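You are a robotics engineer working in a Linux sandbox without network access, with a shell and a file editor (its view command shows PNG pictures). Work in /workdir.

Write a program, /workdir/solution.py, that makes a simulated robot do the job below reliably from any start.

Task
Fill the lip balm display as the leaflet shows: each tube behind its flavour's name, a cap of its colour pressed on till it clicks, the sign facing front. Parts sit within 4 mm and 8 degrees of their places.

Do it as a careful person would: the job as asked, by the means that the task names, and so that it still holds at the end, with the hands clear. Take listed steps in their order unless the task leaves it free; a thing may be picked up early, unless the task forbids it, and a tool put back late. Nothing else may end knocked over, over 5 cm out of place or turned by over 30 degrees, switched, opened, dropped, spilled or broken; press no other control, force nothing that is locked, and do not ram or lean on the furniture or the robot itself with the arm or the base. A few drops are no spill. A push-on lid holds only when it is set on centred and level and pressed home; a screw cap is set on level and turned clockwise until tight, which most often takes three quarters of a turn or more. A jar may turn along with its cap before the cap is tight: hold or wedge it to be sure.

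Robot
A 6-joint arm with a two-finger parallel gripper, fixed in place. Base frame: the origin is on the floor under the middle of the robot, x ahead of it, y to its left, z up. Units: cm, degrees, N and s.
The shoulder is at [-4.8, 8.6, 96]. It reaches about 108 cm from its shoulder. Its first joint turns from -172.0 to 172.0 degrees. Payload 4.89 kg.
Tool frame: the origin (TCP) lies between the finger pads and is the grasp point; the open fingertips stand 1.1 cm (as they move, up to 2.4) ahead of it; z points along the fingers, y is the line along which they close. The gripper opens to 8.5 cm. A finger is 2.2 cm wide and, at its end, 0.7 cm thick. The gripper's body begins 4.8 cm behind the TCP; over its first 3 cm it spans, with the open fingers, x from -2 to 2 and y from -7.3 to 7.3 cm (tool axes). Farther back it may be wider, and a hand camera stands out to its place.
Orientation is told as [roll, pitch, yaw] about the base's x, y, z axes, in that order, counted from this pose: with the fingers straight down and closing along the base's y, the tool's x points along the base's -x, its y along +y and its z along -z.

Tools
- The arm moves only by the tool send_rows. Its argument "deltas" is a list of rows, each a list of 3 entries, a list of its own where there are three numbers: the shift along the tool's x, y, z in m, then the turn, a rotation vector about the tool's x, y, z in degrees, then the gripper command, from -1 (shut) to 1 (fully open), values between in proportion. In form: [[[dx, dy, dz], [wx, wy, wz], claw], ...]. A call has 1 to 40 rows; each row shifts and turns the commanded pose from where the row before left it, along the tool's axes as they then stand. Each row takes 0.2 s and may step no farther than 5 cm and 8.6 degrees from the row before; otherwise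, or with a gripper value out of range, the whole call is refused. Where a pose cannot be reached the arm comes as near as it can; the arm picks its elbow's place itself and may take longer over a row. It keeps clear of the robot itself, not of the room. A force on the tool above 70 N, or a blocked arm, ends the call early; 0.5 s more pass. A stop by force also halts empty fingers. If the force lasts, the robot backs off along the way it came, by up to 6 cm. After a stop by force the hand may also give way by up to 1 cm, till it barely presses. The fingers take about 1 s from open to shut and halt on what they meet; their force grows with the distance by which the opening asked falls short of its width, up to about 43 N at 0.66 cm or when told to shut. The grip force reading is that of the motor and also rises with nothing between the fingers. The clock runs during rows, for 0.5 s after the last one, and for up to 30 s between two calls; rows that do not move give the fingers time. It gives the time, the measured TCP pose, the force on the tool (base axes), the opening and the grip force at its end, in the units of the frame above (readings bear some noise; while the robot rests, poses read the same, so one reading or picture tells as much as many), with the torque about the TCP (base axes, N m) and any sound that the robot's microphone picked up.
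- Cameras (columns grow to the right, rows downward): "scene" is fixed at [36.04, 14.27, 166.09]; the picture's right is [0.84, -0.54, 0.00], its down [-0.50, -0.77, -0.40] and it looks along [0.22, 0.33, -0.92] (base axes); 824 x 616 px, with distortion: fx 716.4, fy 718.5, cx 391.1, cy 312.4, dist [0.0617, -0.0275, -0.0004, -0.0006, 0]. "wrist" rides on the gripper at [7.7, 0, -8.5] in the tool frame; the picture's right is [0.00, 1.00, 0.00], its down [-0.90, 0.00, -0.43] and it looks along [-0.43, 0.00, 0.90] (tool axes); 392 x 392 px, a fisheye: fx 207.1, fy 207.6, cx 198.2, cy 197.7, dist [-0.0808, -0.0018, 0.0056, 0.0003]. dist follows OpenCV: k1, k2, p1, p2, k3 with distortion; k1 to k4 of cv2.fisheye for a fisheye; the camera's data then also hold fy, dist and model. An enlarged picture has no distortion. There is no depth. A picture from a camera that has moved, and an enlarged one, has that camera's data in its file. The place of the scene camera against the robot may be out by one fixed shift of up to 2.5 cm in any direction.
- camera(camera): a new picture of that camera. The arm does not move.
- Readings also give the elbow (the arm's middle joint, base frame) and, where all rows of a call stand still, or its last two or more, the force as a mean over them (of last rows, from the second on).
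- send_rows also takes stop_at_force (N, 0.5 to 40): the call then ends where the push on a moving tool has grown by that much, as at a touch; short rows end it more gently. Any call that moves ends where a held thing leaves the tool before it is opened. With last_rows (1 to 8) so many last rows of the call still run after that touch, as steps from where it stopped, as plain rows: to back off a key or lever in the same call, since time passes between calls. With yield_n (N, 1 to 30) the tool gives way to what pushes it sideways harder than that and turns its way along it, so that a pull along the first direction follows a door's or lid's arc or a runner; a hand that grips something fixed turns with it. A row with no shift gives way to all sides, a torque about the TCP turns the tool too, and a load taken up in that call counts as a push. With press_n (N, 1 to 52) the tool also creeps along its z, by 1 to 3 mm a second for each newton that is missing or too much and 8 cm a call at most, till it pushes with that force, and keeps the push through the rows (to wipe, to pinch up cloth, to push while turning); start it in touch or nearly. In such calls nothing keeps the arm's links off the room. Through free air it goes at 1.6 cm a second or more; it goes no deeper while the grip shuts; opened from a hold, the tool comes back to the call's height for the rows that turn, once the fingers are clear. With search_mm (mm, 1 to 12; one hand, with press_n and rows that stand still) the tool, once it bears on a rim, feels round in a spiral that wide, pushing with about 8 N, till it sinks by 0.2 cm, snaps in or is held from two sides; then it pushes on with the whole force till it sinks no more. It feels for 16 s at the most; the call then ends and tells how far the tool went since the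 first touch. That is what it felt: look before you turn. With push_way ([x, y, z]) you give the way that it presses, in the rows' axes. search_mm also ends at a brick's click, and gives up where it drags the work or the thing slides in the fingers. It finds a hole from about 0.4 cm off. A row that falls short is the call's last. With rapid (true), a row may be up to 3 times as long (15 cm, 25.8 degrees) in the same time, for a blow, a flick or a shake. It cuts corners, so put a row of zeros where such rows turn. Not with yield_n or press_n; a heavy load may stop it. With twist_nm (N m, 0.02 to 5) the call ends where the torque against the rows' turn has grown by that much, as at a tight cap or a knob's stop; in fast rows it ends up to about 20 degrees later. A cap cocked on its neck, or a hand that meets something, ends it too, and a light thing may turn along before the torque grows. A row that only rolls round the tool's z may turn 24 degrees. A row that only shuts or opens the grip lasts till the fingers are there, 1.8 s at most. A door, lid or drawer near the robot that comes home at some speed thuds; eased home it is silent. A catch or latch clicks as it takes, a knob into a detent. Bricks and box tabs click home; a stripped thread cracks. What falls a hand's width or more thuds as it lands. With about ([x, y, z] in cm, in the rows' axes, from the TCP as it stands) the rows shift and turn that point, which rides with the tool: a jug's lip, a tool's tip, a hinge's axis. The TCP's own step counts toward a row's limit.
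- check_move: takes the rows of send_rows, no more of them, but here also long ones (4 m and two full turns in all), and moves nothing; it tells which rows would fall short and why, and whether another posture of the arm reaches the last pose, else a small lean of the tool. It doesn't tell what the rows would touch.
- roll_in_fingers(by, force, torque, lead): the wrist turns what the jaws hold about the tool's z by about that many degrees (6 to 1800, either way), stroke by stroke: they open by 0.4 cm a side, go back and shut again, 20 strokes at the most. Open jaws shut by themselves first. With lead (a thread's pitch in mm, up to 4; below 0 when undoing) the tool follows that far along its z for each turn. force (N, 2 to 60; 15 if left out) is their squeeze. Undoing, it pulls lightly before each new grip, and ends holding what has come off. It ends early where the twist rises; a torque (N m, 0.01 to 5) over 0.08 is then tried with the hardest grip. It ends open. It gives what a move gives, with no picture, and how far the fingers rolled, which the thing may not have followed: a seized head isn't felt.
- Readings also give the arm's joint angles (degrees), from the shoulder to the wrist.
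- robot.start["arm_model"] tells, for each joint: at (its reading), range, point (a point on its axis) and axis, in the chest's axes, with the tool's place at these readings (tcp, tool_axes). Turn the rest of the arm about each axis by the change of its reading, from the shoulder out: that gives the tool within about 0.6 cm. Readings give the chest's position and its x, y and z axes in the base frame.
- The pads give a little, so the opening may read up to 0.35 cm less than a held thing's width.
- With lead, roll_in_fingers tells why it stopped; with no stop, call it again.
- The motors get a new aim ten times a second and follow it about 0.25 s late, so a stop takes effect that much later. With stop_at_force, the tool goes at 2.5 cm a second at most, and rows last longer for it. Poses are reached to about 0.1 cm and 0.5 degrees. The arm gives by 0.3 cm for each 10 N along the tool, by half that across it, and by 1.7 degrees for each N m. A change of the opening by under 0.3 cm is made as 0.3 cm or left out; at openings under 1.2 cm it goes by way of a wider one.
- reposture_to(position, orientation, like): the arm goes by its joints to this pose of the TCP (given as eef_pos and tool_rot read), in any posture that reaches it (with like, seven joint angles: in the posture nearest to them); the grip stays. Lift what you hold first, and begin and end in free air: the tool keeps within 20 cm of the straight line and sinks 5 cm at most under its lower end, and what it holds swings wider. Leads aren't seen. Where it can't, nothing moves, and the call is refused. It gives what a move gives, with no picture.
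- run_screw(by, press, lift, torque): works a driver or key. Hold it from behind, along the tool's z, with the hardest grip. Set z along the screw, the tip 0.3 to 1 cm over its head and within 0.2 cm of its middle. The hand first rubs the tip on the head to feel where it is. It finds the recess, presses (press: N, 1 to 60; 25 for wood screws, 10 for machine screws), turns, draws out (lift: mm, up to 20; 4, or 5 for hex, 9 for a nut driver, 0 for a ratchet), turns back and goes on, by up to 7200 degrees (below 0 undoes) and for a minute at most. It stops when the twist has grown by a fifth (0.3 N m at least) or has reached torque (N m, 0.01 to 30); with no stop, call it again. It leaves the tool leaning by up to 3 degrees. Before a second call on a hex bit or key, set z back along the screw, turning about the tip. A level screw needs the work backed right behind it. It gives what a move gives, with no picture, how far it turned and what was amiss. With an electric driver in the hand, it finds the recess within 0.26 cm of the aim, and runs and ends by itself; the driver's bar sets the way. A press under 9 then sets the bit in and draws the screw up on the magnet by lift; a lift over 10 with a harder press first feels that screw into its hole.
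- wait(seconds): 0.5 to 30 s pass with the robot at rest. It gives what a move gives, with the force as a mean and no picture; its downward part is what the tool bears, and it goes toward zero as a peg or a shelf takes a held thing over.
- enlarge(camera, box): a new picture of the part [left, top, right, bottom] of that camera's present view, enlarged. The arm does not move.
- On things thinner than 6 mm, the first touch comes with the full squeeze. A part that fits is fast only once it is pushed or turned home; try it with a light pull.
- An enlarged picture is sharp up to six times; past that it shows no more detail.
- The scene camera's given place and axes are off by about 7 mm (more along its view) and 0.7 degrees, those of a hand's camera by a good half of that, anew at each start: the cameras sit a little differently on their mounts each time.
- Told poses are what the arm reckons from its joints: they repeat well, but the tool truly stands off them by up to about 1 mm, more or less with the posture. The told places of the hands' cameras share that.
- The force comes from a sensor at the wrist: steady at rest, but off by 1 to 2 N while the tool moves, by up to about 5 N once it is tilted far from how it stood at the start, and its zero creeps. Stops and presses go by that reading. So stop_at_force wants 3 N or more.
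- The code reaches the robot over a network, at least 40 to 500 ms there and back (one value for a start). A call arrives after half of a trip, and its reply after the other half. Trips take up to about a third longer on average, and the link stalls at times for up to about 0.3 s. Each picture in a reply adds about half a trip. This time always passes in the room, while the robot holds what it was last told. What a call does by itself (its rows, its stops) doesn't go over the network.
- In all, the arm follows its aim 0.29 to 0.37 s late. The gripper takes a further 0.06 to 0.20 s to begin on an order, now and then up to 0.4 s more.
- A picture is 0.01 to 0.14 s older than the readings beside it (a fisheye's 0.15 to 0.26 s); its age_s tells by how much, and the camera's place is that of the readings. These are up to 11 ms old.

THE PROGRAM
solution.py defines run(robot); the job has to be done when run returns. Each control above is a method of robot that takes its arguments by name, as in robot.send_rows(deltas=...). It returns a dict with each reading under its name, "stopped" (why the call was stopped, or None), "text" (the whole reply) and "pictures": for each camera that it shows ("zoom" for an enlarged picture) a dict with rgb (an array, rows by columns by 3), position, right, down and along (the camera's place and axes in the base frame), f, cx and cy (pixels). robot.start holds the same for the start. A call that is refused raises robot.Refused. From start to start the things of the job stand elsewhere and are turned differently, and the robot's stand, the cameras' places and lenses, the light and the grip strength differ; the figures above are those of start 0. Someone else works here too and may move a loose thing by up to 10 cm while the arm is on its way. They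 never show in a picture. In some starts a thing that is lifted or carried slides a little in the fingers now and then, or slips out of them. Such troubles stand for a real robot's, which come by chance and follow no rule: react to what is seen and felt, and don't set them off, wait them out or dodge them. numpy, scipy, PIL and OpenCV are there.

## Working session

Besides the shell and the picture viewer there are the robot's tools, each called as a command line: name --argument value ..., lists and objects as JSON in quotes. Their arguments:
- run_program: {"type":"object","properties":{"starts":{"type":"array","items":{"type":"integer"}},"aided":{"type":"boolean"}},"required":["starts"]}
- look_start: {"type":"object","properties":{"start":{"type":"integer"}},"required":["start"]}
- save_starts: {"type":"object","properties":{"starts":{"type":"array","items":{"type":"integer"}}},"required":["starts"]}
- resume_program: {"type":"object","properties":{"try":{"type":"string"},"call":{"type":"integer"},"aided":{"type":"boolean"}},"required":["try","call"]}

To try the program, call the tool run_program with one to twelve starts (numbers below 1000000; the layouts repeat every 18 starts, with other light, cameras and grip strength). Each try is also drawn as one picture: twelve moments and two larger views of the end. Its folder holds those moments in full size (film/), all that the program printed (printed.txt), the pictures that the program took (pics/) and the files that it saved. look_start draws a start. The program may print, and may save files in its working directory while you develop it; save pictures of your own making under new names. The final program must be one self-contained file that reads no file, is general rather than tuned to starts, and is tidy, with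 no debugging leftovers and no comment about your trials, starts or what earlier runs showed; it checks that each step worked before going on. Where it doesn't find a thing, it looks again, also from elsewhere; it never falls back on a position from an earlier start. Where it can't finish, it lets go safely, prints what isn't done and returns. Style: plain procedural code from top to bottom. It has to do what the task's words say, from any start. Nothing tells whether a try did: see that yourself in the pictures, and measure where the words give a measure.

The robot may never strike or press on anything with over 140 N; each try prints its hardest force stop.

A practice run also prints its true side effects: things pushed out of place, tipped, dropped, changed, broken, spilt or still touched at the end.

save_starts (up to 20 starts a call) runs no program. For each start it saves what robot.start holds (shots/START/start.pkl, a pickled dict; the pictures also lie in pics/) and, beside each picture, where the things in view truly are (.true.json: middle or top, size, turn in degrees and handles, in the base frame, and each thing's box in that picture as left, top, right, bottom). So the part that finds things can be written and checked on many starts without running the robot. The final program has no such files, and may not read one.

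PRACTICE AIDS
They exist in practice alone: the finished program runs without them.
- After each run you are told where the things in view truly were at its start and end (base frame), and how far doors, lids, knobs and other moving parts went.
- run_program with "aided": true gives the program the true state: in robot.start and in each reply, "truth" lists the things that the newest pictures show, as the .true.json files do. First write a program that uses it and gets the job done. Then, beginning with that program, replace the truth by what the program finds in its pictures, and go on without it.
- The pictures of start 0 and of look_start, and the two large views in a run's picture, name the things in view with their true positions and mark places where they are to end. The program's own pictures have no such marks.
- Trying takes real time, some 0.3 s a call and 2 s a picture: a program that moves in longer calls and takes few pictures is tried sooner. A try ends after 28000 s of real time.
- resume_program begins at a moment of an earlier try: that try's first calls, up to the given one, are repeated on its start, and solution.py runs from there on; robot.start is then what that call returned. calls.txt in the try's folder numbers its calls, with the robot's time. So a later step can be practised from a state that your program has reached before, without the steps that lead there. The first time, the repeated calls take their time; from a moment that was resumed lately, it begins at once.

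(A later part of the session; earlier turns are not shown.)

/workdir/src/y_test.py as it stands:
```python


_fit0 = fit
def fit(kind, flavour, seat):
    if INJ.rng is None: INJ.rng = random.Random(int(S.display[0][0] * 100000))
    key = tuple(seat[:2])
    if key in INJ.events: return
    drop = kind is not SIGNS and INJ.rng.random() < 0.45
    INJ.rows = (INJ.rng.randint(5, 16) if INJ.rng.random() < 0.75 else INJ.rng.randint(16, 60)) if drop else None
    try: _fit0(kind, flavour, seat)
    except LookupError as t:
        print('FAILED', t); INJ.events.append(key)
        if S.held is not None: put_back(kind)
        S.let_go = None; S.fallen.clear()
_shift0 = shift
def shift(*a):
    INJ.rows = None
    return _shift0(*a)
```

```bash
cd /workdir; ls; ls runs | tail -20; wc -l src/*.py; cat build.sh
```

```text
build.sh
core.py
pics
runs
shots
solution.py
src
start0
tmp
014_start4006
014_start5007
015_start18
015_start21
015_start24
015_start26
016_start200
016_start201
016_start202
016_start203
016_start204
016_start205
016_start206
016_start207
016_start208
016_start209
016_start210
016_start214
017_start18
017_start24
   30 src/a_head.py
  193 src/b_motion.py
  224 src/c_vision.py
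   52 src/collect0.py
   37 src/d_shapes.py
  114 src/e_find.py
  671 src/f_job.py
   39 src/y_collect.py
   28 src/y_inject.py
   18 src/y_test.py
   72 src/z_debug.py
 1478 total
#!/bin/bash
cd /workdir
cat src/a_head.py src/b_motion.py src/c_vision.py src/d_shapes.py src/e_find.py src/f_job.py | cat -s | python3 -c "
import sys,re
s=sys.stdin.read()
s=re.sub(r'\n+(?=(def |# -----))', '\n\n\n', s)
s=re.sub(r'(# -----[^\n]*\n(?:#[^\n]*\n)*)\n+', r'\1\n', s)
s=re.sub(r'(\n    [^\n]*)\n\n(?=[A-Z#])', lambda m: m.group(1)+('\n\n\n' if m.group(1).startswith('\n    return') else '\n\n'), s)
sys.stdout.write(s.rstrip()+'\n')" > core.py
case "$1" in
final) cp core.py solution.py;;
collect) cat core.py src/y_inject.py src/y_collect.py src/z_debug.py > solution.py;;
inject) cat core.py src/y_inject.py src/y_test.py src/z_debug.py > solution.py;;
*) cat core.py src/z_debug.py > solution.py;;
esac
python3 -c "import solution"
```

```bash
cd /workdir; cat src/a_head.py src/b_motion.py src/c_vision.py
```

```text
"""Fill the lip balm display: the sign first, then row by row the tubes and their caps.

Lengths are in cm and angles in degrees. A pose is a pair (place, axes) in the base frame.
"""
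import functools
import itertools
from types import SimpleNamespace

import cv2
import numpy as np
from scipy import ndimage
from scipy.spatial.transform import Rotation

# The arm and the hand.
SHOULDER = np.array([6.0, 0.0, 0.0])    # from the chest
SIDE_STEP, WRIST_LINK, HAND_LINK = 13.4, 10.0, 24.2
STRETCH = 80.8                          # the most that is asked from shoulder to wrist
ROLL = 165.0                            # the most that is asked of the last joint
FULL_OPEN = 8.5
FINGERTIP = 2.35                        # ahead of the TCP
LENS = np.array([7.7, 0.0, -8.5])       # the wrist camera in the tool frame
PRE_OPEN = 2.8                          # the opening that goes round a part
TALLEST = 15.3                          # what is carried stays this high above the table
TILTS = (0, 5, 10, 15, 20, 25, 30)      # of the fingers against a standing part
TUMBLE = -50.0                          # their tilt before a fallen part gets a quarter turn
DOWN = np.diag([-1.0, 1.0, -1.0])
UP = np.array([0.0, 0.0, 1.0])

S = SimpleNamespace()                   # what is known of the robot and the room


# ---------------------------------------------------------------- geometry

def spin(vector):
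    """The rotation matrix for a rotation vector."""
    return Rotation.from_rotvec(vector, degrees=True).as_matrix()


def spin_of(axes):
    """The rotation vector of a rotation matrix."""
    return Rotation.from_matrix(axes).as_rotvec(degrees=True)


def unit(vector):
    return vector / np.linalg.norm(vector, axis=-1, keepdims=True)


def wrap(angle):
    return (angle + 180.0) % 360.0 - 180.0


def bearing(vector):
    return np.degrees(np.arctan2(vector[1], vector[0]))


def level(angle):
    """The level unit vector of a bearing."""
    return spin(angle * UP)[:, 0]


def at_height(place, height):
    return np.array([place[0], place[1], height])


def world(pose, points):
    return pose[0] + np.asarray(points, float) @ pose[1].T


def local(pose, points):
    return (points - pose[0]) @ pose[1]


def attitude(heading, tilt=0.0):
    """Tool axes: the camera looks along the heading, and the fingers lean that way by tilt."""
    return spin(heading * UP) @ spin([0, -tilt, 0]) @ DOWN


# ---------------------------------------------------------------- the arm

def posture(place, axes):
    """The arm's stretch, its first joint and its last joint for a pose of the tool."""
    wrist = place - HAND_LINK * axes[:, 2] - S.shoulder
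    first = bearing(wrist) - np.degrees(np.arcsin(min(1.0, SIDE_STEP / np.hypot(*wrist[:2]))))
    side = level(first + 90)
    link = unit(np.cross(axes[:, 2], side))
    last = bearing(-link @ axes * [1, -1, 1])
    return np.linalg.norm(wrist - WRIST_LINK * link - SIDE_STEP * side), first, last


def outward(place):
    """The bearing of the arm when the tool stands upright at a place."""
    return posture(place, DOWN)[1]


def within_reach(place, axes):
    """The axes, leaned outward as far as it takes to reach the place."""
    for _ in range(120):
        stretch, first, _ = posture(place, axes)
        if stretch <= STRETCH:
            break
        axes = spin(0.5 * level(first - 90)) @ axes
    return axes


def tool():
    """The measured pose of the tool."""
    turn = Rotation.from_euler("xyz", S.reading["tool_rot"], degrees=True).as_matrix()
    return np.array(S.reading["eef_pos"], float), turn @ DOWN


def send(poses, **guard):
    """Steps the tool through the poses. Returns why it was stopped, or None."""
    claw = float(np.clip(2 * S.opening / FULL_OPEN - 1, -1, 1))
    for first in range(0, len(poses), 40):
        rows = []
        for pose in poses[first:first + 40]:
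            rows.append([(local(S.aim, pose[0]) / 100).tolist(),
                         spin_of(S.aim[1].T @ pose[1]).tolist(), claw])
            S.aim = pose
        S.reading = S.robot.send_rows(deltas=rows, **guard)
        S.heard += str(S.reading.get("heard", ""))
        place, axes = tool()
        astray = (np.linalg.norm(place - S.aim[0]) > 0.3
                  or np.linalg.norm(spin_of(axes.T @ S.aim[1])) > 1.2)
        if S.reading["stopped"] or (astray and not guard):
            S.aim = place, axes
        if S.reading["stopped"]:
            return S.reading["stopped"]
    return None


def split(place, axes):
    """A pose as seven numbers that can be blended: place, heading and lean."""
    lean = np.cross(-UP, axes[:, 2])
    lean = lean * np.degrees(np.arccos(np.clip(-axes[2, 2], -1, 1))) / max(np.linalg.norm(lean), 1e-9)
    middle = outward(place)
    heading = middle + wrap(bearing(-(spin(-lean) @ axes)[:, 0]) - middle)
    return np.r_[place, heading, lean]


def path(place, axes, step):
    """Poses along the straight line to a pose, each within reach and one row from the last."""
    begin, end = split(*S.aim), split(place, axes)
    count = int(max(np.linalg.norm(end[:3] - begin[:3]) / step, np.linalg.norm(end[3:] - begin[3:]) / 8)) + 1
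    for _ in range(8):
        poses = [S.aim]
        for q in np.linspace(begin, end, count + 1)[1:]:
            poses.append((q[:3], within_reach(q[:3], spin(q[4:]) @ attitude(q[3]))))
        if max(np.linalg.norm(spin_of(a[1].T @ b[1])) for a, b in zip(poses, poses[1:])) < 8.4:
            break
        count += count // 3 + 1
    return poses[1:]


def move(place, axes=None, step=4.0, **guard):
    """Goes straight to a pose and comes to rest. Returns why it was stopped, or None."""
    poses = path(np.asarray(place, float), S.aim[1] if axes is None else axes, step)
    return send(poses + poses[-1:] * (0 if guard else 2), **guard)


def grip(opening):
    """Sets the fingers and returns the opening that they reach."""
    S.opening = opening
    send([S.aim] * 4)
    return S.reading["opening"]


def go(place, axes=None, step=4.0):
    """A move through free air."""
    stopped = move(place, axes, step)
    if stopped:
        raise RuntimeError(stopped)


def rise():
    """Straight up, until the fingers and what they hold are above everything on the table."""
    safe = S.table + TALLEST + (FINGERTIP if S.held is None else max(FINGERTIP, S.held[0][2]))
    if S.aim[0][2] < safe - 0.2:
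        go(at_height(S.aim[0], safe))
    return safe


def travel(place, axes):
    """Up and across, to a pose or to the safe height above it."""
    go(at_height(place, max(rise(), place[2])), axes)


def lower(place, axes):
    """Down to a pose, stopping at anything that is in the way."""
    stopped = move(place, axes, stop_at_force=8)
    if stopped:
        raise RuntimeError(stopped)
    go(place, axes)


def hover(place, axes):
    """Up, across and down to a pose."""
    travel(place, axes)
    lower(place, axes)


def settle(place, axes, ahead, tolerance):
    """Brings the point that far ahead of the TCP exactly over its aim.

    Tiny steps aren't followed, so each correction swings out first.
    """
    for attempt in range(10):
        stopped = send(path(place + 0.35, spin([0.9, 0.9, 0.9]) @ axes, 4.0) + [(place, axes)] * 3)
        if stopped:
            raise RuntimeError(stopped)
        S.aim = tool()
        miss = world(S.aim, ahead * UP) - world((place, axes), ahead * UP)
        if np.hypot(*miss[:2]) < tolerance + 0.003 * attempt and np.linalg.norm(spin_of(S.aim[1].T @ axes)) < 0.45:
            break


def sink(depth, force, step=0.1):
    """Straight down until the push has grown by force. Returns whether it has."""
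    stopped = move(S.aim[0] - depth * UP, step=step, stop_at_force=force)
    if stopped and "force" not in stopped:
        raise RuntimeError(stopped)
    return bool(stopped)


# ---------------------------------------------------------------- pictures

def view_of(picture):
    """A wrist picture with its lens, the hand's pose and the picture's gradients."""
    rgb = cv2.GaussianBlur(picture["rgb"].astype(np.float32), (0, 0), 0.8)
    slope = [cv2.Sobel(rgb, -1, 1, 0) / 8, cv2.Sobel(rgb, -1, 0, 1) / 8]
    grain = np.median(np.linalg.norm(np.dstack(slope), axis=2))
    faint = 1.5 * grain + 0.012 * cv2.blur(rgb.mean(2), (7, 7))
    return SimpleNamespace(
        rgb=rgb, slope=[s / np.maximum(faint, 0.1)[..., None] for s in slope], raw=slope,
        focal=np.array([picture["f"], picture.get("fy", picture["f"])]),
        centre=np.array([picture["cx"], picture["cy"]]),
        bend=picture["dist"] if picture.get("model") == "fisheye" else None,
        hand=tool(), opening=S.reading["opening"])


def camera(view):
    """The pose of a view's camera, corrected for how it sits on its mount."""
    return world(view.hand, S.lens[0] + S.mount[:3]), view.hand[1] @ S.lens[1] @ spin(S.mount[3:])


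def pixels(view, rays):
    """Where rays, given in the camera's axes, fall in the picture."""
    if view.bend is None:
        return rays[..., :2] / np.maximum(rays[..., 2:], 1e-3) * view.focal + view.centre
    off = np.hypot(rays[..., :1], rays[..., 1:2]) + 1e-9
    angle = np.arctan2(off, rays[..., 2:])
    bent = angle * np.polyval([*view.bend[::-1], 1.0], angle * angle)
    return rays[..., :2] * (bent / off) * view.focal + view.centre


def project(view, points):
    return pixels(view, local(camera(view), points))


def sample(image, spots):
    """The image's values at pixel places, zero outside it."""
    flat = spots.reshape(-1, spots.shape[-2], 2).astype(np.float32)
    values = cv2.remap(image, flat, None, cv2.INTER_LINEAR)
    return values.reshape(spots.shape[:-1] + image.shape[2:])


def look(middle=None, radius=None):
    """A wrist picture: the whole view, or enlarged on a ball."""
    if middle is None:
        return view_of(S.robot.camera(camera="wrist")["pictures"]["wrist"])
    ray = local(S.lens, local(tool(), middle))
    size = S.fisheye.rgb.shape[0]
    half = np.clip(S.fisheye.focal[0] * radius / np.linalg.norm(ray), size / 12, size / 3)
    spot = np.clip(pixels(S.fisheye, ray), half, size - half)
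    reply = S.robot.enlarge(camera="wrist", box=np.r_[spot - half, spot + half].tolist())
    return view_of(reply["pictures"]["zoom"])


def in_sight(view, points):
    """Which points lie in the picture, and not behind the fingers."""
    spots = project(view, points)
    inside = np.all((spots > 3) & (spots < np.array(view.rgb.shape[1::-1]) - 4), axis=-1)
    eye, ends = local(view.hand, camera(view)[0]), local(view.hand, points)
    share = (eye[0] - 1.1) / np.maximum(eye[0] - ends[..., :1], 1e-3)
    _, side, ahead = np.moveaxis(eye + share * (ends - eye), -1, 0)
    aside = np.abs(side) - view.opening / 2
    back = FINGERTIP + 0.1 - ahead
    covered = (back > 0) & (share[..., 0] < 1) & (aside > -0.1 - 0.3 * np.maximum(back - 4, 0)) & (aside < 0.9 + 0.7 * back)
    return inside & ~covered


# ---------------------------------------------------------------- shapes
# A shape is a table of edge points: place, direction, the normals of the two faces
# that meet there, and whether the edge shows only as an outline of a smooth side.

def line(begin, end, face, other, smooth=0, gap=0.5):
    count = max(3, int(np.linalg.norm(np.subtract(end, begin)) / gap))
    places = np.linspace(begin, end, 2 * count + 1)[1::2]
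    rest = np.r_[unit(np.subtract(end, begin, dtype=float)), face, other, smooth]
    return np.c_[places, np.tile(rest, (count, 1))]


def ring(radius, height, face=0, count=36):
    """A circle on a round side. With face 1 or -1 it also bounds a top or a bottom."""
    out = np.array([level(a) for a in np.arange(count) * 360 / count])
    end = np.tile(face * UP, (count, 1))
    return np.c_[radius * out + height * UP, np.cross(UP, out), out, end, np.zeros(count)]


def barrel(radius, low, high):
    return np.vstack([line(radius * level(a) + low * UP, radius * level(a) + high * UP,
                           level(a - 3), level(a + 3), 1, 0.2) for a in range(0, 360, 6)])


def plate(width, near, far, height, gap=0.5):
    """The four edges of a level rectangle."""
    x = width / 2
    corners = [(-x, near, height), (x, near, height), (x, far, height), (-x, far, height)]
    return np.vstack([line(corners[k - 1], corners[k], UP, level(90 * k + 180), 0, gap) for k in range(4)])


def shifted(shape, place):
    return shape + np.r_[place, np.zeros(10)]


def edges(view, shape, pose):
    """The shape's edge points that can be seen at a pose, with their directions."""
    toward = unit(local(pose, camera(view)[0]) - shape[:, :3])
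    first, second = (toward * shape[:, 6:9]).sum(1), (toward * shape[:, 9:12]).sum(1)
    shown = np.where(shape[:, 12] > 0, first * second < 0, np.maximum(first, second) > 0.1)
    shown &= in_sight(view, world(pose, shape[:, :3]))
    return shape[shown, :3], shape[shown, 3:6]


def normals(view, points, directions):
    """The edge points' pixel places and the edges' normals there."""
    spots = project(view, points)
    run = project(view, points + 0.01 * directions) - spots
    return spots, unit(run[..., ::-1] * [-1, 1] + 1e-12)


def nudged(pose, step, pivot):
    """A pose moved along and about its own axes."""
    axes = pose[1] @ spin(step[3:6])
    return world(pose, pivot + step[:3]) - axes @ pivot, axes


def edge_field(across, down):
    """The doubled angle of a colour gradient as a vector, of length 1 on a clear edge."""
    xx, yy, xy = (across * across).sum(2), (down * down).sum(2), (across * down).sum(2)
    return np.dstack([xx - yy, 2 * xy]) / (xx + yy + 4)[..., None]


def search(view, shape, pose, span):
    """The pose within span (three shifts, three turns) whose edges suit the picture best."""
    points, directions = edges(view, shape, pose)
    if len(points) < 12:
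        return pose, 0.0
    keep = np.random.default_rng(0).permutation(len(points))[:140]
    points, directions = points[keep], directions[keep]
    pivot = points.mean(0)
    lever = np.radians([np.linalg.norm(np.cross(points - pivot, axis), axis=1).mean() for axis in np.eye(3)])
    scale = np.r_[1, 1, 1, lever]
    pixel = np.linalg.norm(world(pose, pivot) - camera(view)[0]) / view.focal[0]
    field = edge_field(*view.slope)
    room = np.array(span, float) * scale
    while True:
        cell = pixel
        while np.prod(2 * np.ceil(room / cell) + 1) > 25000:
            cell *= 1.1
        steps = [np.linspace(-r, r, 2 * int(np.ceil(r / cell)) + 1) / s for r, s in zip(room, scale)]
        shifts = np.array(list(itertools.product(*steps[:3])))
        soft = cv2.GaussianBlur(field, (0, 0), 0.45 * cell / pixel)
        best = -1.0, pose
        for turn in itertools.product(*steps[3:]):
            turned = nudged(pose, np.r_[0, 0, 0, turn], pivot)
            places = world(turned, points)
            x, y = normals(view, places, directions @ turned[1].T)[1].T
            found = sample(soft, project(view, places + (shifts @ pose[1].T)[:, None]))
            scores = (found[..., 0] @ (x * x - y * y) + found[..., 1] @ (2 * x * y)) / len(points)
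            if scores.max() > best[0]:
                best = scores.max(), (turned[0] + pose[1] @ shifts[scores.argmax()], turned[1])
        score, pose = best
        if cell == pixel:
            return pose, score
        room = np.minimum(room, 1.5 * cell)


def match(view, shape, pose, reach):
    """For each edge point, the picture's edge within reach pixels of it."""
    points, directions = edges(view, shape, pose)
    if len(points) == 0:
        return points, points[:, :2], points[:, :2]
    spots, normal = normals(view, world(pose, points), directions @ pose[1].T)
    offsets = np.arange(-reach - 1, reach + 1.1, 0.5)
    probes = spots[:, None] + normal[:, None] * offsets[:, None]
    steep, clear = (np.linalg.norm(sum(sample(s, probes) * normal[:, None, k:k + 1] for k, s in enumerate(pair)), axis=2)
                    for pair in (view.raw, view.slope))
    before, middle, after = steep[:, :-4], steep[:, 2:-2], steep[:, 4:]
    peaks = (middle >= steep[:, 1:-3]) & (middle >= steep[:, 3:-1]) & (clear[:, 2:-2] > 1)
    worth = peaks * np.sqrt(middle) / (1 + (offsets[2:-2] / reach) ** 2)
    at = np.arange(len(points)), worth.argmax(1)
    between = (after - before)[at] / np.maximum(2 * (2 * middle - before - after)[at], 1e-6)
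    offset = offsets[2:-2][at[1]] + np.clip(between, -0.5, 0.5)
    good = worth[at] > 0
    return points[good], (spots + normal * offset[:, None])[good], normal[good]


def refine(views, shape, pose, span, mount=(0,) * 6, starts=None):
    """Fits the pose, and the camera's mount if that has a span too, to the pictures' edges.

    With starts, the first pairing of edges is made from each picture's own pose.
    """
    spread, base, pivot = np.r_[span, mount].astype(float), S.mount, shape[:, :3].mean(0)

    def trial(q):
        S.mount = base + q[6:] * spread[6:]
        return nudged(pose, q * spread, pivot)

    def misses(q):
        tried = trial(q)
        return np.concatenate([((project(view, world(tried, points)) - spots) * normal).sum(1)
                               for view, (points, spots, normal) in zip(views, matches)])

    q = np.zeros(12)
    for reach in (3.0, 2.0, 1.5, 1.5):
        matches = [match(view, shape, start, reach) for view, start in zip(views, starts or [trial(q)] * len(views))]
        for _ in range(10 if starts else 3):
            miss = misses(q)
            slopes = np.array([(misses(q + 1e-4 * e) - miss) / 1e-4 if s else 0 * miss
                               for e, s in zip(np.eye(12), spread)])
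            weighted = slopes / (1 + (3 * miss / reach) ** 2)
            q = q - np.linalg.solve(weighted @ slopes.T + 4 * np.eye(12), weighted @ miss + 4 * q)
        starts = None
    return trial(q)


def likeness(view, shape, pose):
    """How well the shape's edges at a pose run along the picture's: 1 at best, 0 by chance."""
    return search(view, shape, pose, np.zeros(6))[1]


def locate(view, shape, pose, span):
    """Finds a shape near a guess. Returns its pose and its likeness."""
    pose = refine([view], shape, search(view, shape, pose, span)[0], span)
    return pose, likeness(view, shape, pose)
```

```bash
cd /workdir; cat src/d_shapes.py src/e_find.py
```

```text
def board(length, thickness, low, high):
    """The top and the upright edges of a standing board."""
    corners = [(x * length / 2, y * thickness / 2, x, y) for x in (-1, 1) for y in (-1, 1)]
    return np.vstack([plate(length, -thickness / 2, thickness / 2, high, 0.25)]
                     + [line((x, y, low), (x, y, high), (a, 0, 0), (0, b, 0), 0, 0.4) for x, y, a, b in corners])


# The display stands on its origin, with x to the right and y to the back as a customer sees it.
ROWS = [(2.9, 5.8), (-1.5, 4.6), (-5.9, 3.4)]       # y and height, in the order of the leaflet
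COLUMNS = [-5.0, 0.0, 5.0]
SLOT = np.array([0.0, 6.6, 8.5])
STEPS = np.vstack([plate(16.0, y - 2.2, y + 2.2, z, 1.0) for y, z in ROWS]
                  + [plate(16.0, 5.1, 8.1, 8.5, 1.0), shifted(plate(13.2, -0.35, 0.35, 0.0, 0.3), SLOT)])
DISPLAY = np.vstack([STEPS] + [shifted(ring(0.82, -0.07, 1, 20), [x, y, z]) for y, z in ROWS for x in COLUMNS])
HOLE = np.vstack([ring(0.82, -0.1, 1, 60), ring(0.925, 0.0, 1, 60)])

# Each part stands on its origin. The sign faces its own -y.
TUBE_HEAD = np.vstack([ring(0.582, 6.2, 1), ring(0.658, 6.138), barrel(0.658, 5.0, 6.0), barrel(0.79, 2.2, 4.7)]
                      + [ring(0.79, z) for z in (4.885, 4.662, 4.527, 4.393)])
TUBE = np.vstack([TUBE_HEAD, barrel(0.79, 0.8, 2.2), ring(0.77, 0.0, -1)] + [ring(0.79, z) for z in (1.215, 1.345, 1.475)])
CAP = np.vstack([ring(0.731, 1.8, 1, 48), ring(0.791, 1.69, 0, 48), ring(0.79, -0.03, -1, 48), barrel(0.79, 0.1, 1.6)])
SIGN = board(13.0, 0.57, 1.7, 7.0)
SIGN_IN_REST = np.vstack([SIGN, plate(15.0, -2.25, 2.25, 1.3)])

HUES = {"mint": 148, "rose": 338, "honey": 44}      # left to right in the leaflet
WOOD = 31

# shape, standing and top: its edges in the fingers, on its stand and from afar.
# tips: how high above its foot the fingertips hold it. depth: how far it goes in or on.
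TUBES = SimpleNamespace(name="tube", shape=TUBE, standing=TUBE_HEAD, top=ring(0.62, 6.17, 1, 20),
                        height=6.2, width=1.55, length=0.0, tips=3.2, aside=0.0, depth=2.0,
                        disc=0.58, least=0.29, strength={"mint": 0.22, "rose": 0.23, "honey": 0.37})
CAPS = SimpleNamespace(name="cap", shape=CAP, standing=CAP, top=ring(0.77, 1.75, 1, 20),
                       height=1.8, width=1.55, length=0.0, tips=0.45, aside=0.0, depth=1.3,
                       disc=0.79, least=0.4, strength={"mint": 0.48, "rose": 0.47, "honey": 0.75})
SIGNS = SimpleNamespace(name="sign", shape=SIGN, standing=SIGN, top=plate(13.0, -0.285, 0.285, 7.0),
                        height=7.0, width=0.6, length=12.4, tips=4.0, aside=2.0, depth=1.6)

# ---------------------------------------------------------------- finding things

def tint(rgb):
    """Hue, saturation and brightness, with the light's colour taken out."""
    hsv = cv2.cvtColor((rgb / S.white).astype(np.float32).reshape(1, -1, 3), cv2.COLOR_RGB2HSV)
    return np.moveaxis(hsv.reshape(np.shape(rgb)), -1, 0)


def coloured(rgb, hue, tolerance, least, most=1.0):
    hues, strength, light = tint(rgb)
    return (np.abs(wrap(hues - hue)) < tolerance) & (strength > least) & (strength <= most) & (light > 8)


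def flavoured(rgb, kind, flavour):
    strength = kind.strength[flavour]
    return coloured(rgb, HUES[flavour], 18, 0.55 * strength, 1.4 * strength)


def painted(rgb, flavour):
    """Whether colours are those of a cap or a tube's label, in light or in shade."""
    tolerance = min(40, 0.6 * abs(wrap(HUES[flavour] - WOOD)))
    return coloured(rgb, HUES[flavour], tolerance, 0.6 * CAPS.strength[flavour])


def white_of(view):
    """The light's colour: that of the brightest surfaces which do not burn out."""
    rgb = view.rgb[view.rgb.max(2) < 250]
    white = np.median(rgb[rgb.min(1) > np.percentile(rgb.min(1), 85)], axis=0)
    return white / white.mean()


def from_above(view, middle, radius, cell):
    """The picture laid out on the level plane through middle: the places and their colours."""
    ticks = np.arange(-radius, radius, cell)
    places = middle + np.dstack([*np.meshgrid(ticks, ticks), np.zeros((len(ticks),) * 2)])
    return places, sample(view.rgb, project(view, places))


def peaks(places, response, window, least):
    """The places of the response's local maxima, the strongest first."""
    found = (response == ndimage.maximum_filter(response, window)) & (response > least)
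    kept = []
    for place in places[found][np.argsort(-response[found])]:
        if all(np.linalg.norm(place - other) > 1.0 for other in kept):
            kept.append(place)
    return kept


def spot_display(view, doubt):
    """Likely poses of the display in a wide picture. doubt: of the table's height."""
    eye = camera(view)[0]
    places, rgb = from_above(view, at_height(eye, S.table + 5), 60, 0.5)
    wood = ndimage.uniform_filter(coloured(rgb, WOOD, 12, 0.25).astype(float), 28)
    shape = np.vstack([DISPLAY] + [shifted(kind.top, seat) for kind, seat in S.fitted])
    for place in peaks(places, wood, 31, 0.35)[:3]:
        middles = [place + (place - eye) * up / (place[2] - eye[2]) - 5 * UP for up in {-doubt, 0, doubt}]
        guesses = [search(view, shape, (middle, spin(yaw * UP)), [3, 3, 0, 0, 0, 45])
                   for middle in middles for yaw in (0, 90, 180, 270)]
        yield search(view, shape, max(guesses, key=lambda guess: guess[1])[0], [1.5, 1.5, doubt / 2, 0, 0, 3])[0]


def spot_sign(view):
    """Likely poses of the sign in its rest in a wide picture, the best first."""
    places, rgb = from_above(view, at_height(camera(view)[0], S.table + 2.5), 55, 0.5)
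    wood = coloured(rgb, WOOD, 12, 0.25) & ~ndimage.binary_dilation(before_display(view, places), iterations=2)
    guesses = [search(view, SIGN_IN_REST, (at_height(place, S.table + 0.5), np.eye(3)), [4, 4, 0, 0, 0, 90])
               for place in peaks(places, ndimage.gaussian_filter(wood.astype(float), 5), 21, 0.12)[:10]]
    return [pose for pose, _ in sorted(guesses, key=lambda guess: -guess[1])
            if np.abs(local(S.display, pose[0])[:2]).max() > 10][:4]


def before_display(view, places):
    """Whether what shows at these places in a picture is the display or something on it."""
    eye = camera(view)[0]
    x, y, z = local(S.display, eye + np.multiply.outer(np.linspace(0.6, 1.0, 30), places - eye)).T
    return np.any((np.abs(x) < 8.0) & (np.abs(y) < 8.1) & (z < 9.6 + y / 3), axis=-1).T


def on_side_of(view, place, top, kind):
    """Whether what shows at a place in a picture is the side of the part that has this top."""
    ray = place - camera(view)[0]
    below = place + np.linspace(0, 0.75 * kind.height, 20)[:, None] * ray / -ray[2]
    return np.hypot(*(below - top).T[:2]).min() < 0.18 * kind.height


def spot_parts(view, kind, middle, radius):
    """The upright tubes or caps round a place, by the coloured disc on top: (flavour, foot)."""
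    places, rgb = from_above(view, at_height(middle, S.table + 0.45 + kind.height), radius, 0.08)
    x, y = np.meshgrid(*[np.arange(-13, 14) * 0.08] * 2)
    apart = np.hypot(x, y) - kind.disc
    rim, disc = np.exp(-(apart / 0.06) ** 2), (apart < -0.17) * 1.0
    rim, disc, twice = rim / rim.sum(), disc / disc.sum(), 2 * np.arctan2(y, x)
    light = np.log(rgb + 8)
    field = edge_field(cv2.Sobel(light, -1, 1, 0) * 10, cv2.Sobel(light, -1, 0, 1) * 10)
    roundness = cv2.filter2D(field[..., 0], -1, rim * np.cos(twice)) + cv2.filter2D(field[..., 1], -1, rim * np.sin(twice))
    inside = cv2.filter2D(rgb, -1, disc)
    found = [(flavour, top) for flavour in HUES
             for top in peaks(places, roundness * flavoured(inside, kind, flavour), 15, 0.45)
             if search(view, kind.standing, (top - kind.height * UP, np.eye(3)), [0.12, 0.12, 0, 0, 0, 0])[1] > kind.least]
    return [(flavour, top - kind.height * UP) for flavour, top in found if not before_display(view, top)
            and not any(on_side_of(view, top, other, kind) for name, other in found if name == flavour and other is not top)]



def spot_patches(views, kind, flavour, middle, radius, cell):
    """The places round middle at which all views show a part-sized patch of the flavour's colour."""
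    response, blur = 1.0, (0.37 + 0.1 * kind.height) / cell
    heights = middle[2] + np.arange(-4.4, 4.5, 0.4)
    for view in views:
        places, rgb = map(np.array, zip(*(from_above(view, at_height(middle, z), radius, cell) for z in heights)))
        narrow, wide = (ndimage.gaussian_filter(painted(rgb, flavour).astype(np.float32), (0, s, s)) for s in (blur, 2.5 * blur))
        response = response * np.maximum(narrow - wide, 0)
    return peaks(places, response, 5, 0.025)
```

```bash
cd /workdir; sed -n 1,340p src/f_job.py
```

```text
# ---------------------------------------------------------------- what stands in the way
# A block reaches down from its top: (top middle, axes, half length, half width, rounding).

def on_display(x, y, z):
    return world(S.display, [x, y, z])


def display_blocks(pose):
    blocks = [(world(pose, [0, y, z]), pose[1], 8.0, 2.2, 0.0) for y, z in ROWS]
    blocks.append((world(pose, SLOT), pose[1], 8.0, 1.5, 0.0))
    return blocks + [(world(pose, seat + kind.height * UP), pose[1], kind.length / 2, 0.0, kind.width / 2)
                     for kind, seat in S.fitted]


def all_blocks():
    """The display with the parts in it, and the parts that were last seen in stock."""
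    return display_blocks(S.display) + [(foot + kind.height * UP, np.eye(3), 0.0, 0.0, 0.8)
                                        for kind in (TUBES, CAPS) for foot in S.waiting[kind.name]]


def clearance(points, blocks):
    """How far each point lies outside all blocks."""
    gaps = []
    for top, axes, length, width, rounding in blocks:
        x, y, z = np.moveaxis(local((top, axes), points), -1, 0)
        beside = np.hypot(np.maximum(np.abs(x) - length, 0), np.maximum(np.abs(y) - width, 0)) - rounding
        gaps.append(np.maximum(beside, z))
    return np.min(gaps, axis=0)


def display_shape(view, pose):
    """Those edges of the display and of the parts in it that nothing on it hides."""
    shape = np.vstack([DISPLAY] + [shifted(kind.top, seat) for kind, seat in S.fitted])
    points = world(pose, shape[:, :3])[:, None]
    rays = points + unit(camera(view)[0] - points) * np.arange(0.4, 10, 0.4)[:, None]
    return shape[clearance(rays, display_blocks(pose)).min(1) > 0]


# ---------------------------------------------------------------- getting to know the table

def overlook(middle, aside=0.0):
    """Takes the camera high above a place."""
    heading = outward(middle)
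    away = at_height(middle + aside * level(heading + 90) - S.shoulder, 0)
    place = S.shoulder + unit(away) * np.clip(np.linalg.norm(away), 40, 76)
    travel(at_height(place, S.table + 36), attitude(outward(place)))


def locate_display(guess, span):
    view = look(world(guess, 6 * UP), 12.5)
    return locate(view, display_shape(view, guess), guess, span)


def find_display(near, doubt):
    """Searches for the display from above a place and from its sides. doubt: of the table's height."""
    for aside in (0, 18, -18, 40, -40):
        overlook(near, aside)
        view = look()
        if S.white is None:
            S.white = white_of(view)
        for guess in spot_display(view, doubt):
            pose, like = locate_display(guess, [1, 1, 0.2 + doubt / 3, 0, 0, 3])
            if like > 0.42:
                S.display, S.table = pose, pose[0][2]
                return
    raise LookupError("the display was not found")


def follow_display():
    """Measures the display anew. Returns False if it had been moved."""
    pose, like = locate_display(S.display, [0.6, 0.6, 0.1, 0, 0, 2])
    if like > 0.38:
        S.display = pose
        return True
    find_display(S.display[0], 0)
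    return False


def front_view(y, z, x=0.0):
    """A pose over the display, from which the camera looks toward its back."""
    place = on_display(x, y, z)
    return place, attitude(outward(place) + np.clip(wrap(bearing(S.display[1][:, 1]) - outward(place)), -160, 160))


def viewpoints():
    """Poses round the display that differ in heading, lean and distance."""
    middle = on_display(0, 0, 4.5)
    heading = outward(middle)
    for turn, sideways, forward, distance in ((0, 0, 8, 36), (75, 25, 10, 27), (-75, -25, 10, 27), (0, 0, 35, 25)):
        axes = spin(sideways * level(heading) + forward * level(heading - 90)) @ attitude(heading + turn)
        for _ in range(3):
            place = middle - axes @ (LENS + distance * unit(np.array([-0.15, 0, 1])))
            axes = within_reach(place, axes)
        yield at_height(place, max(place[2], S.table + 18)), axes
    yield front_view(-8, 18)


def calibrate():
    """Works out how the wrist camera sits on its mount. Returns a view of the display's front."""
    for _ in range(4):
        views, starts = [], []
        for place, axes in viewpoints():
            travel(place, axes)
            views.append(look(on_display(0, 0, 5), 12))
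            starts.append(locate(views[-1], DISPLAY, S.display, [1.8, 1.8, 1.5, 0, 0, 2.5])[0])
        pose = refine(views, DISPLAY, S.display, [2, 2, 2, 0, 0, 3], [0.7] * 6, starts)
        if min(likeness(view, DISPLAY, pose) for view in views) > 0.45:
            S.display, S.table = pose, pose[0][2]
            return views[-1]
        S.mount = np.zeros(6)
        find_display(S.display[0], 2)
    raise LookupError("the pictures of the display do not agree")


def centre_on_fingers():
    """Corrects the camera's mount sideways, so that the two pads show evenly about the TCP."""
    half = grip(PRE_OPEN) / 2
    pads = np.vstack([line((1.1, side * (half + y), -1), (1.1, side * (half + y), 2), (1, 0, 0), (1, 0, 0), 0, 0.1)
                      for side in (-1, 1) for y in (0.15, 0.64)])
    view = look(world(tool(), [1.1, 0, 0.5]), 4)
    view.opening = FULL_OPEN
    pose, like = locate(view, pads, view.hand, [0, 0.25, 0, 0, 0, 0])
    if like > 0.4:
        S.mount[:3] -= local(view.hand, pose[0])


def read_labels(view):
    """The columns' flavours, by the colours of the name labels or else as the leaflet has them."""
    patch = np.array(list(itertools.product(np.linspace(-1.8, 1.8, 13), [-8.1], np.linspace(1.1, 2.3, 5))))
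    flavours = []
    for x in COLUMNS:
        rgb = sample(view.rgb, project(view, world(S.display, patch + [x, 0, 0])))
        flavours.append(max(HUES, key=lambda flavour: coloured(rgb, HUES[flavour], 16, 0.22).mean()))
    return flavours if len(set(flavours)) == 3 else list(HUES)


def find_sign():
    """Searches for the sign round the display."""
    for aside in (0, -18, 18, -35, 35):
        overlook(S.display[0], aside)
        for guess in spot_sign(look()):
            view = look(world(guess, 3.5 * UP), 10)
            pose, like = locate(view, SIGN_IN_REST, guess, [1, 1, 0.4, 0, 0, 4])
            if like > 0.45 and likeness(view, SIGN, pose) > 0.55:
                return pose
    raise LookupError("the sign was not found")


def printed_side(view, pose):
    """-1 if the print is on the -y side of a sign at this pose, else 1, by the side in view."""
    side = np.sign(local(pose, camera(view)[0])[1])
    face = np.array(list(itertools.product(np.linspace(-6, 6, 25), [0.3 * side], np.linspace(2.2, 6.6, 9))))
    plain = coloured(sample(view.rgb, project(view, world(pose, face))), WOOD, 15, 0.25).mean() > 0.4
    return -side if plain else side


def survey(kind, flavour, attempt):
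    """The middle of the largest group of parts round the display that has the flavour, or None.

    A part counts if it shows at the same place from two sides, which a picture of one does not.
    """
    heading, aside = outward(S.display[0]), (0, 14, -14)[attempt]
    stand = S.display[0] - 12 * level(heading)
    overlook(stand, aside)
    seen, wide = [], look()
    for turn in range(30 * attempt, 360, 60):
        middle = on_display(0, 0, 4) + (22 + 8 * attempt) * level(heading + turn)
        if in_sight(wide, middle[None])[0]:
            seen += [part for part in spot_parts(look(middle, 17), kind, middle, 20)
                     if all(np.linalg.norm(part[1] - other[1]) > 1.5 for other in seen)]
    groups = [np.array([foot for _, foot in seen if np.linalg.norm(foot - place) < 11])
              for name, place in seen if name == flavour]
    for group in sorted(groups, key=len, reverse=True)[:3]:
        middle = group.mean(0)
        overlook(middle)
        again = [part for part in spot_parts(look(middle + kind.height * UP, 13), kind, middle, 14)
                 if np.linalg.norm(group - part[1], axis=1).min() < 0.9]
        if any(name == flavour for name, _ in again):
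            return np.mean([foot for _, foot in again], axis=0)
    return None


# ---------------------------------------------------------------- planning a grasp

def grasp(kind, foot, heading, tilt):
    """The pose of the tool that holds a part standing upright on foot."""
    lean, axes = np.sin(np.radians(tilt)), attitude(heading, tilt)
    tips = foot + (kind.tips + 1.1 * lean) * UP + (0.7 * lean - kind.aside) * level(heading)
    return tips - FINGERTIP * axes[:, 2], axes


@functools.cache
def hand_points(opening):
    """Points on the outline of the fingers, the gripper's body and the camera, in the tool frame."""
    half = opening / 2
    profile = np.array([(1.1, half + 0.7, FINGERTIP), (1.1, half + 1.5, 1.1), (1.4, half + 1.6, -1.4),
                        (2.0, half + 3.4, -2.0), (2.0, 7.3, -4.8), (4.0, 7.3, -8.0), (6.0, 6.0, -20.0)])
    sides = [np.c_[np.full(25, a * x), np.linspace(-y, y, 25), np.full(25, z)] for x, y, z in profile for a in (-1, 0, 1)]
    return np.vstack(sides + [LENS + list(itertools.product(np.arange(-2, 2.1, 0.5), (-1.5, 0, 1.5), [1.0]))])


def strain(place, axes, lift, blocks, opening=PRE_OPEN):
    """What speaks against a pose and a lift from it: reach, the last joint's range and tight room."""
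    stretch, _, last = posture(place + lift * UP, axes)
    return (max(0, stretch - 78) / 3 + 20 * max(0, stretch - STRETCH + 0.3, 20 - stretch)
            + abs(last) / 100 + 100 * (abs(last) > ROLL)
            + 10 * max(0, 0.8 - clearance(world((place, axes), hand_points(opening)), blocks).min()))


def effort(kind, foot, heading, tilt, blocks):
    """What speaks against a grasp of a standing part: its strain, its tilt and a blocked view."""
    place, axes = grasp(kind, foot, heading, tilt)
    eye = world((place + (kind.depth + 3) * UP, axes), LENS)
    sight = np.linspace(eye, foot + (kind.depth + 0.3) * UP, 30)[:-5]
    return strain(place, axes, kind.depth + 3.5, blocks) + tilt / 12 + 4 * max(0, 0.5 - clearance(sight, blocks).min())


def best_heading(kind, foot, tilt, blocks):
    """The least effort of holding a round part at a place with this tilt, and its heading."""
    headings = bearing(S.display[1][:, 0]) + np.arange(0, 360, 15)
    blocks = [block for block in blocks if block[4] == 0 or np.hypot(*(block[0] - foot)[:2]) > 0.8]
    return min((effort(kind, foot, heading, tilt, blocks), heading) for heading in headings)


# ---------------------------------------------------------------- picking

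def take(kind, foot, heading, tilt, flip=0):
    """Closes the fingers on a standing part and lifts it. flip: the heading against the part's x."""
    place, axes = grasp(kind, foot, heading, tilt)
    settle(at_height(place, S.aim[0][2]), axes, FINGERTIP, 0.08)
    if sink(S.aim[0][2] - place[2], 8, 0.4):
        raise RuntimeError(f"the fingers met something on the way to a {kind.name}")
    send([S.aim] * 2)
    hand = tool()
    if abs(grip(0.0) - kind.width) > 0.3:
        grip(PRE_OPEN)
        raise RuntimeError(f"the fingers missed a {kind.name}")
    S.held = local(hand, foot) * [1, 0, 1], hand[1].T @ spin((heading - flip) * UP)
    S.tilt, S.origin, S.heard = tilt, (foot, heading - flip), ""
    go(S.aim[0] + 2.5 * UP, step=0.8)


def pick_sign(seat):
    """Takes the sign by its top edge, in a grasp that also suits the slot."""
    pose = find_sign()
    side = np.sign(local(pose, S.shoulder)[1])
    travel(world(pose, [0, 0, 20]), attitude(bearing(-side * pose[1][:, 1])))
    view = look(world(pose, 3.5 * UP), 10)
    pose, like = locate(view, SIGN, pose, [1, 1, 0.3, 0, 0, 4])
    if like < 0.5:
        raise RuntimeError("the sign is no longer where it was")
    if printed_side(view, pose) > 0:
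        pose = pose[0], pose[1] @ spin(180 * UP)
    yaw, blocks = bearing(pose[1][:, 0]), display_blocks(S.display)
    _, flip, tilt = min((effort(SIGNS, pose[0], yaw + flip, tilt, blocks)
                         + effort(SIGNS, on_display(*seat), bearing(S.display[1][:, 0]) + flip, tilt, blocks), flip, tilt)
                        for flip in (0, 180) for tilt in TILTS)
    hover(*grasp(SIGNS, pose[0] + 5 * UP, yaw + flip, tilt))
    pose, like = locate(look(world(pose, 5 * UP), 7.5), SIGN, pose, [0.3, 0.3, 0.1, 0, 0, 1.5])
    if like < 0.5:
        raise RuntimeError("the sign is no longer where it was")
    take(SIGNS, pose[0], bearing(pose[1][:, 0]) + flip, tilt, flip)


def parts_in_stock(kind, flavour, attempt):
    """Looks closely at where the parts of a kind stand, and searches the table if the flavour isn't there."""
    for turn in range(4):
        middle = S.stock.get(kind.name)
        if middle is not None:
            stand = (3 + 5 * (attempt % 2), (0, 5, -5)[attempt % 3], kind.height + 15)
            travel(middle + spin(outward(middle) * UP) @ stand, attitude(outward(middle)))
            parts = spot_parts(look(middle + kind.height * UP, 11), kind, middle, 13)
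            if any(name == flavour for name, _ in parts):
                return parts
        if turn < 3:
            S.stock[kind.name] = survey(kind, flavour, turn)
    raise LookupError(f"no {flavour} {kind.name} was found")


def next_in_stock(kind, flavour, attempt):
    """The foot of the part to be taken next. The others are noted as standing in the way."""
    parts = parts_in_stock(kind, flavour, attempt)
    feet = sorted((place for name, place in parts if name == flavour), key=lambda place: np.linalg.norm(place - S.shoulder))
    foot = feet[attempt % len(feet)]
    S.waiting[kind.name] = [place for _, place in parts if place is not foot]
    return foot


def pick_round(kind, flavour, foot, seat):
    """Takes a standing tube or cap, in a grasp that also suits its seat."""
    plans = []
    for tilt in TILTS:
        cost, heading = best_heading(kind, foot, tilt, all_blocks())
        plans.append((cost + best_heading(kind, on_display(*seat), tilt, display_blocks(S.display))[0], heading, tilt))
    _, heading, tilt = min(plans)
    hover(*grasp(kind, foot + (kind.height - kind.tips + 2.2) * UP, heading, tilt))
    view = look(foot + (kind.height - 1) * UP, 2.6)
    (foot, _), like = locate(view, kind.standing, (foot, np.eye(3)), [0.7, 0.7, 0.5, 0, 0, 0])
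    top = sample(view.rgb, project(view, foot + ring(0.3, kind.height)[:, :3]))
    if like < 0.38 or flavoured(top, kind, flavour).mean() < 0.6:
        raise RuntimeError(f"the {flavour} {kind.name} is no longer where it was")
    take(kind, foot, heading, tilt)


# ---------------------------------------------------------------- parts that have fallen
# A fallen part has a middle, and its top is tipped from upright toward a heading.

def tipped(kind, middle, heading, tip):
    """The pose of a fallen part."""
    axes = spin(heading * UP) @ spin([0, tip, 0])
    return middle - axes[:, 2] * kind.height / 2, axes


def top_of_cap(views, middle, axis):
    """The way to a cap's closed end, by whether the end that is best seen is dark inside its rim."""
    view, end = max(itertools.product(views, (axis, -axis)), key=lambda seen: unit(camera(seen[0])[0] - middle) @ seen[1])
    pose = tipped(CAPS, middle, bearing(end), np.degrees(np.arccos(end[2])))
    inside, rim = (tint(sample(view.rgb, project(view, world(pose, ring(radius, CAPS.height)[:, :3]))))[2] for radius in (0.3, 0.7))
    return -end if np.median(inside) < 0.72 * np.percentile(rim, 75) else end


def examine(kind, flavour, guess, stands):
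    """Looks closely from two stands. Returns the middle, heading and tip of a part there, or None."""
    views = []
    for stand in stands:
        travel(*stand)
        views.append(look(guess, 5))
    for middle in spot_patches(views, kind, flavour, guess, 1.5 + kind.height / 2, 0.08)[:1]:
        fits = []
        for heading, tip in [(0, 0), *itertools.product(range(0, 360, 30), (45, 90, 135))]:
            lean = np.sin(np.radians(tip))
            span = [0.3 * (1 - lean), 0.3, 0.4 * lean, 15 * lean, 0, 0]
            fits.append([search(view, kind.shape, tipped(kind, middle, heading, tip), span) for view in views])
        starts = [pose for pose, _ in max(fits, key=lambda found: sum(like for _, like in found))]
        pose = refine(views, kind.shape, starts[0], [0.6, 0.6, 0.6, 15, 15, 0], starts=starts)
        if min(likeness(view, kind.shape, pose) for view in views) > 0.42:
            middle, axis = world(pose, kind.height / 2 * UP), pose[1][:, 2]
            axis = top_of_cap(views, middle, axis) if kind is CAPS else axis
            return middle, bearing(axis), np.degrees(np.arccos(axis[2]))
```

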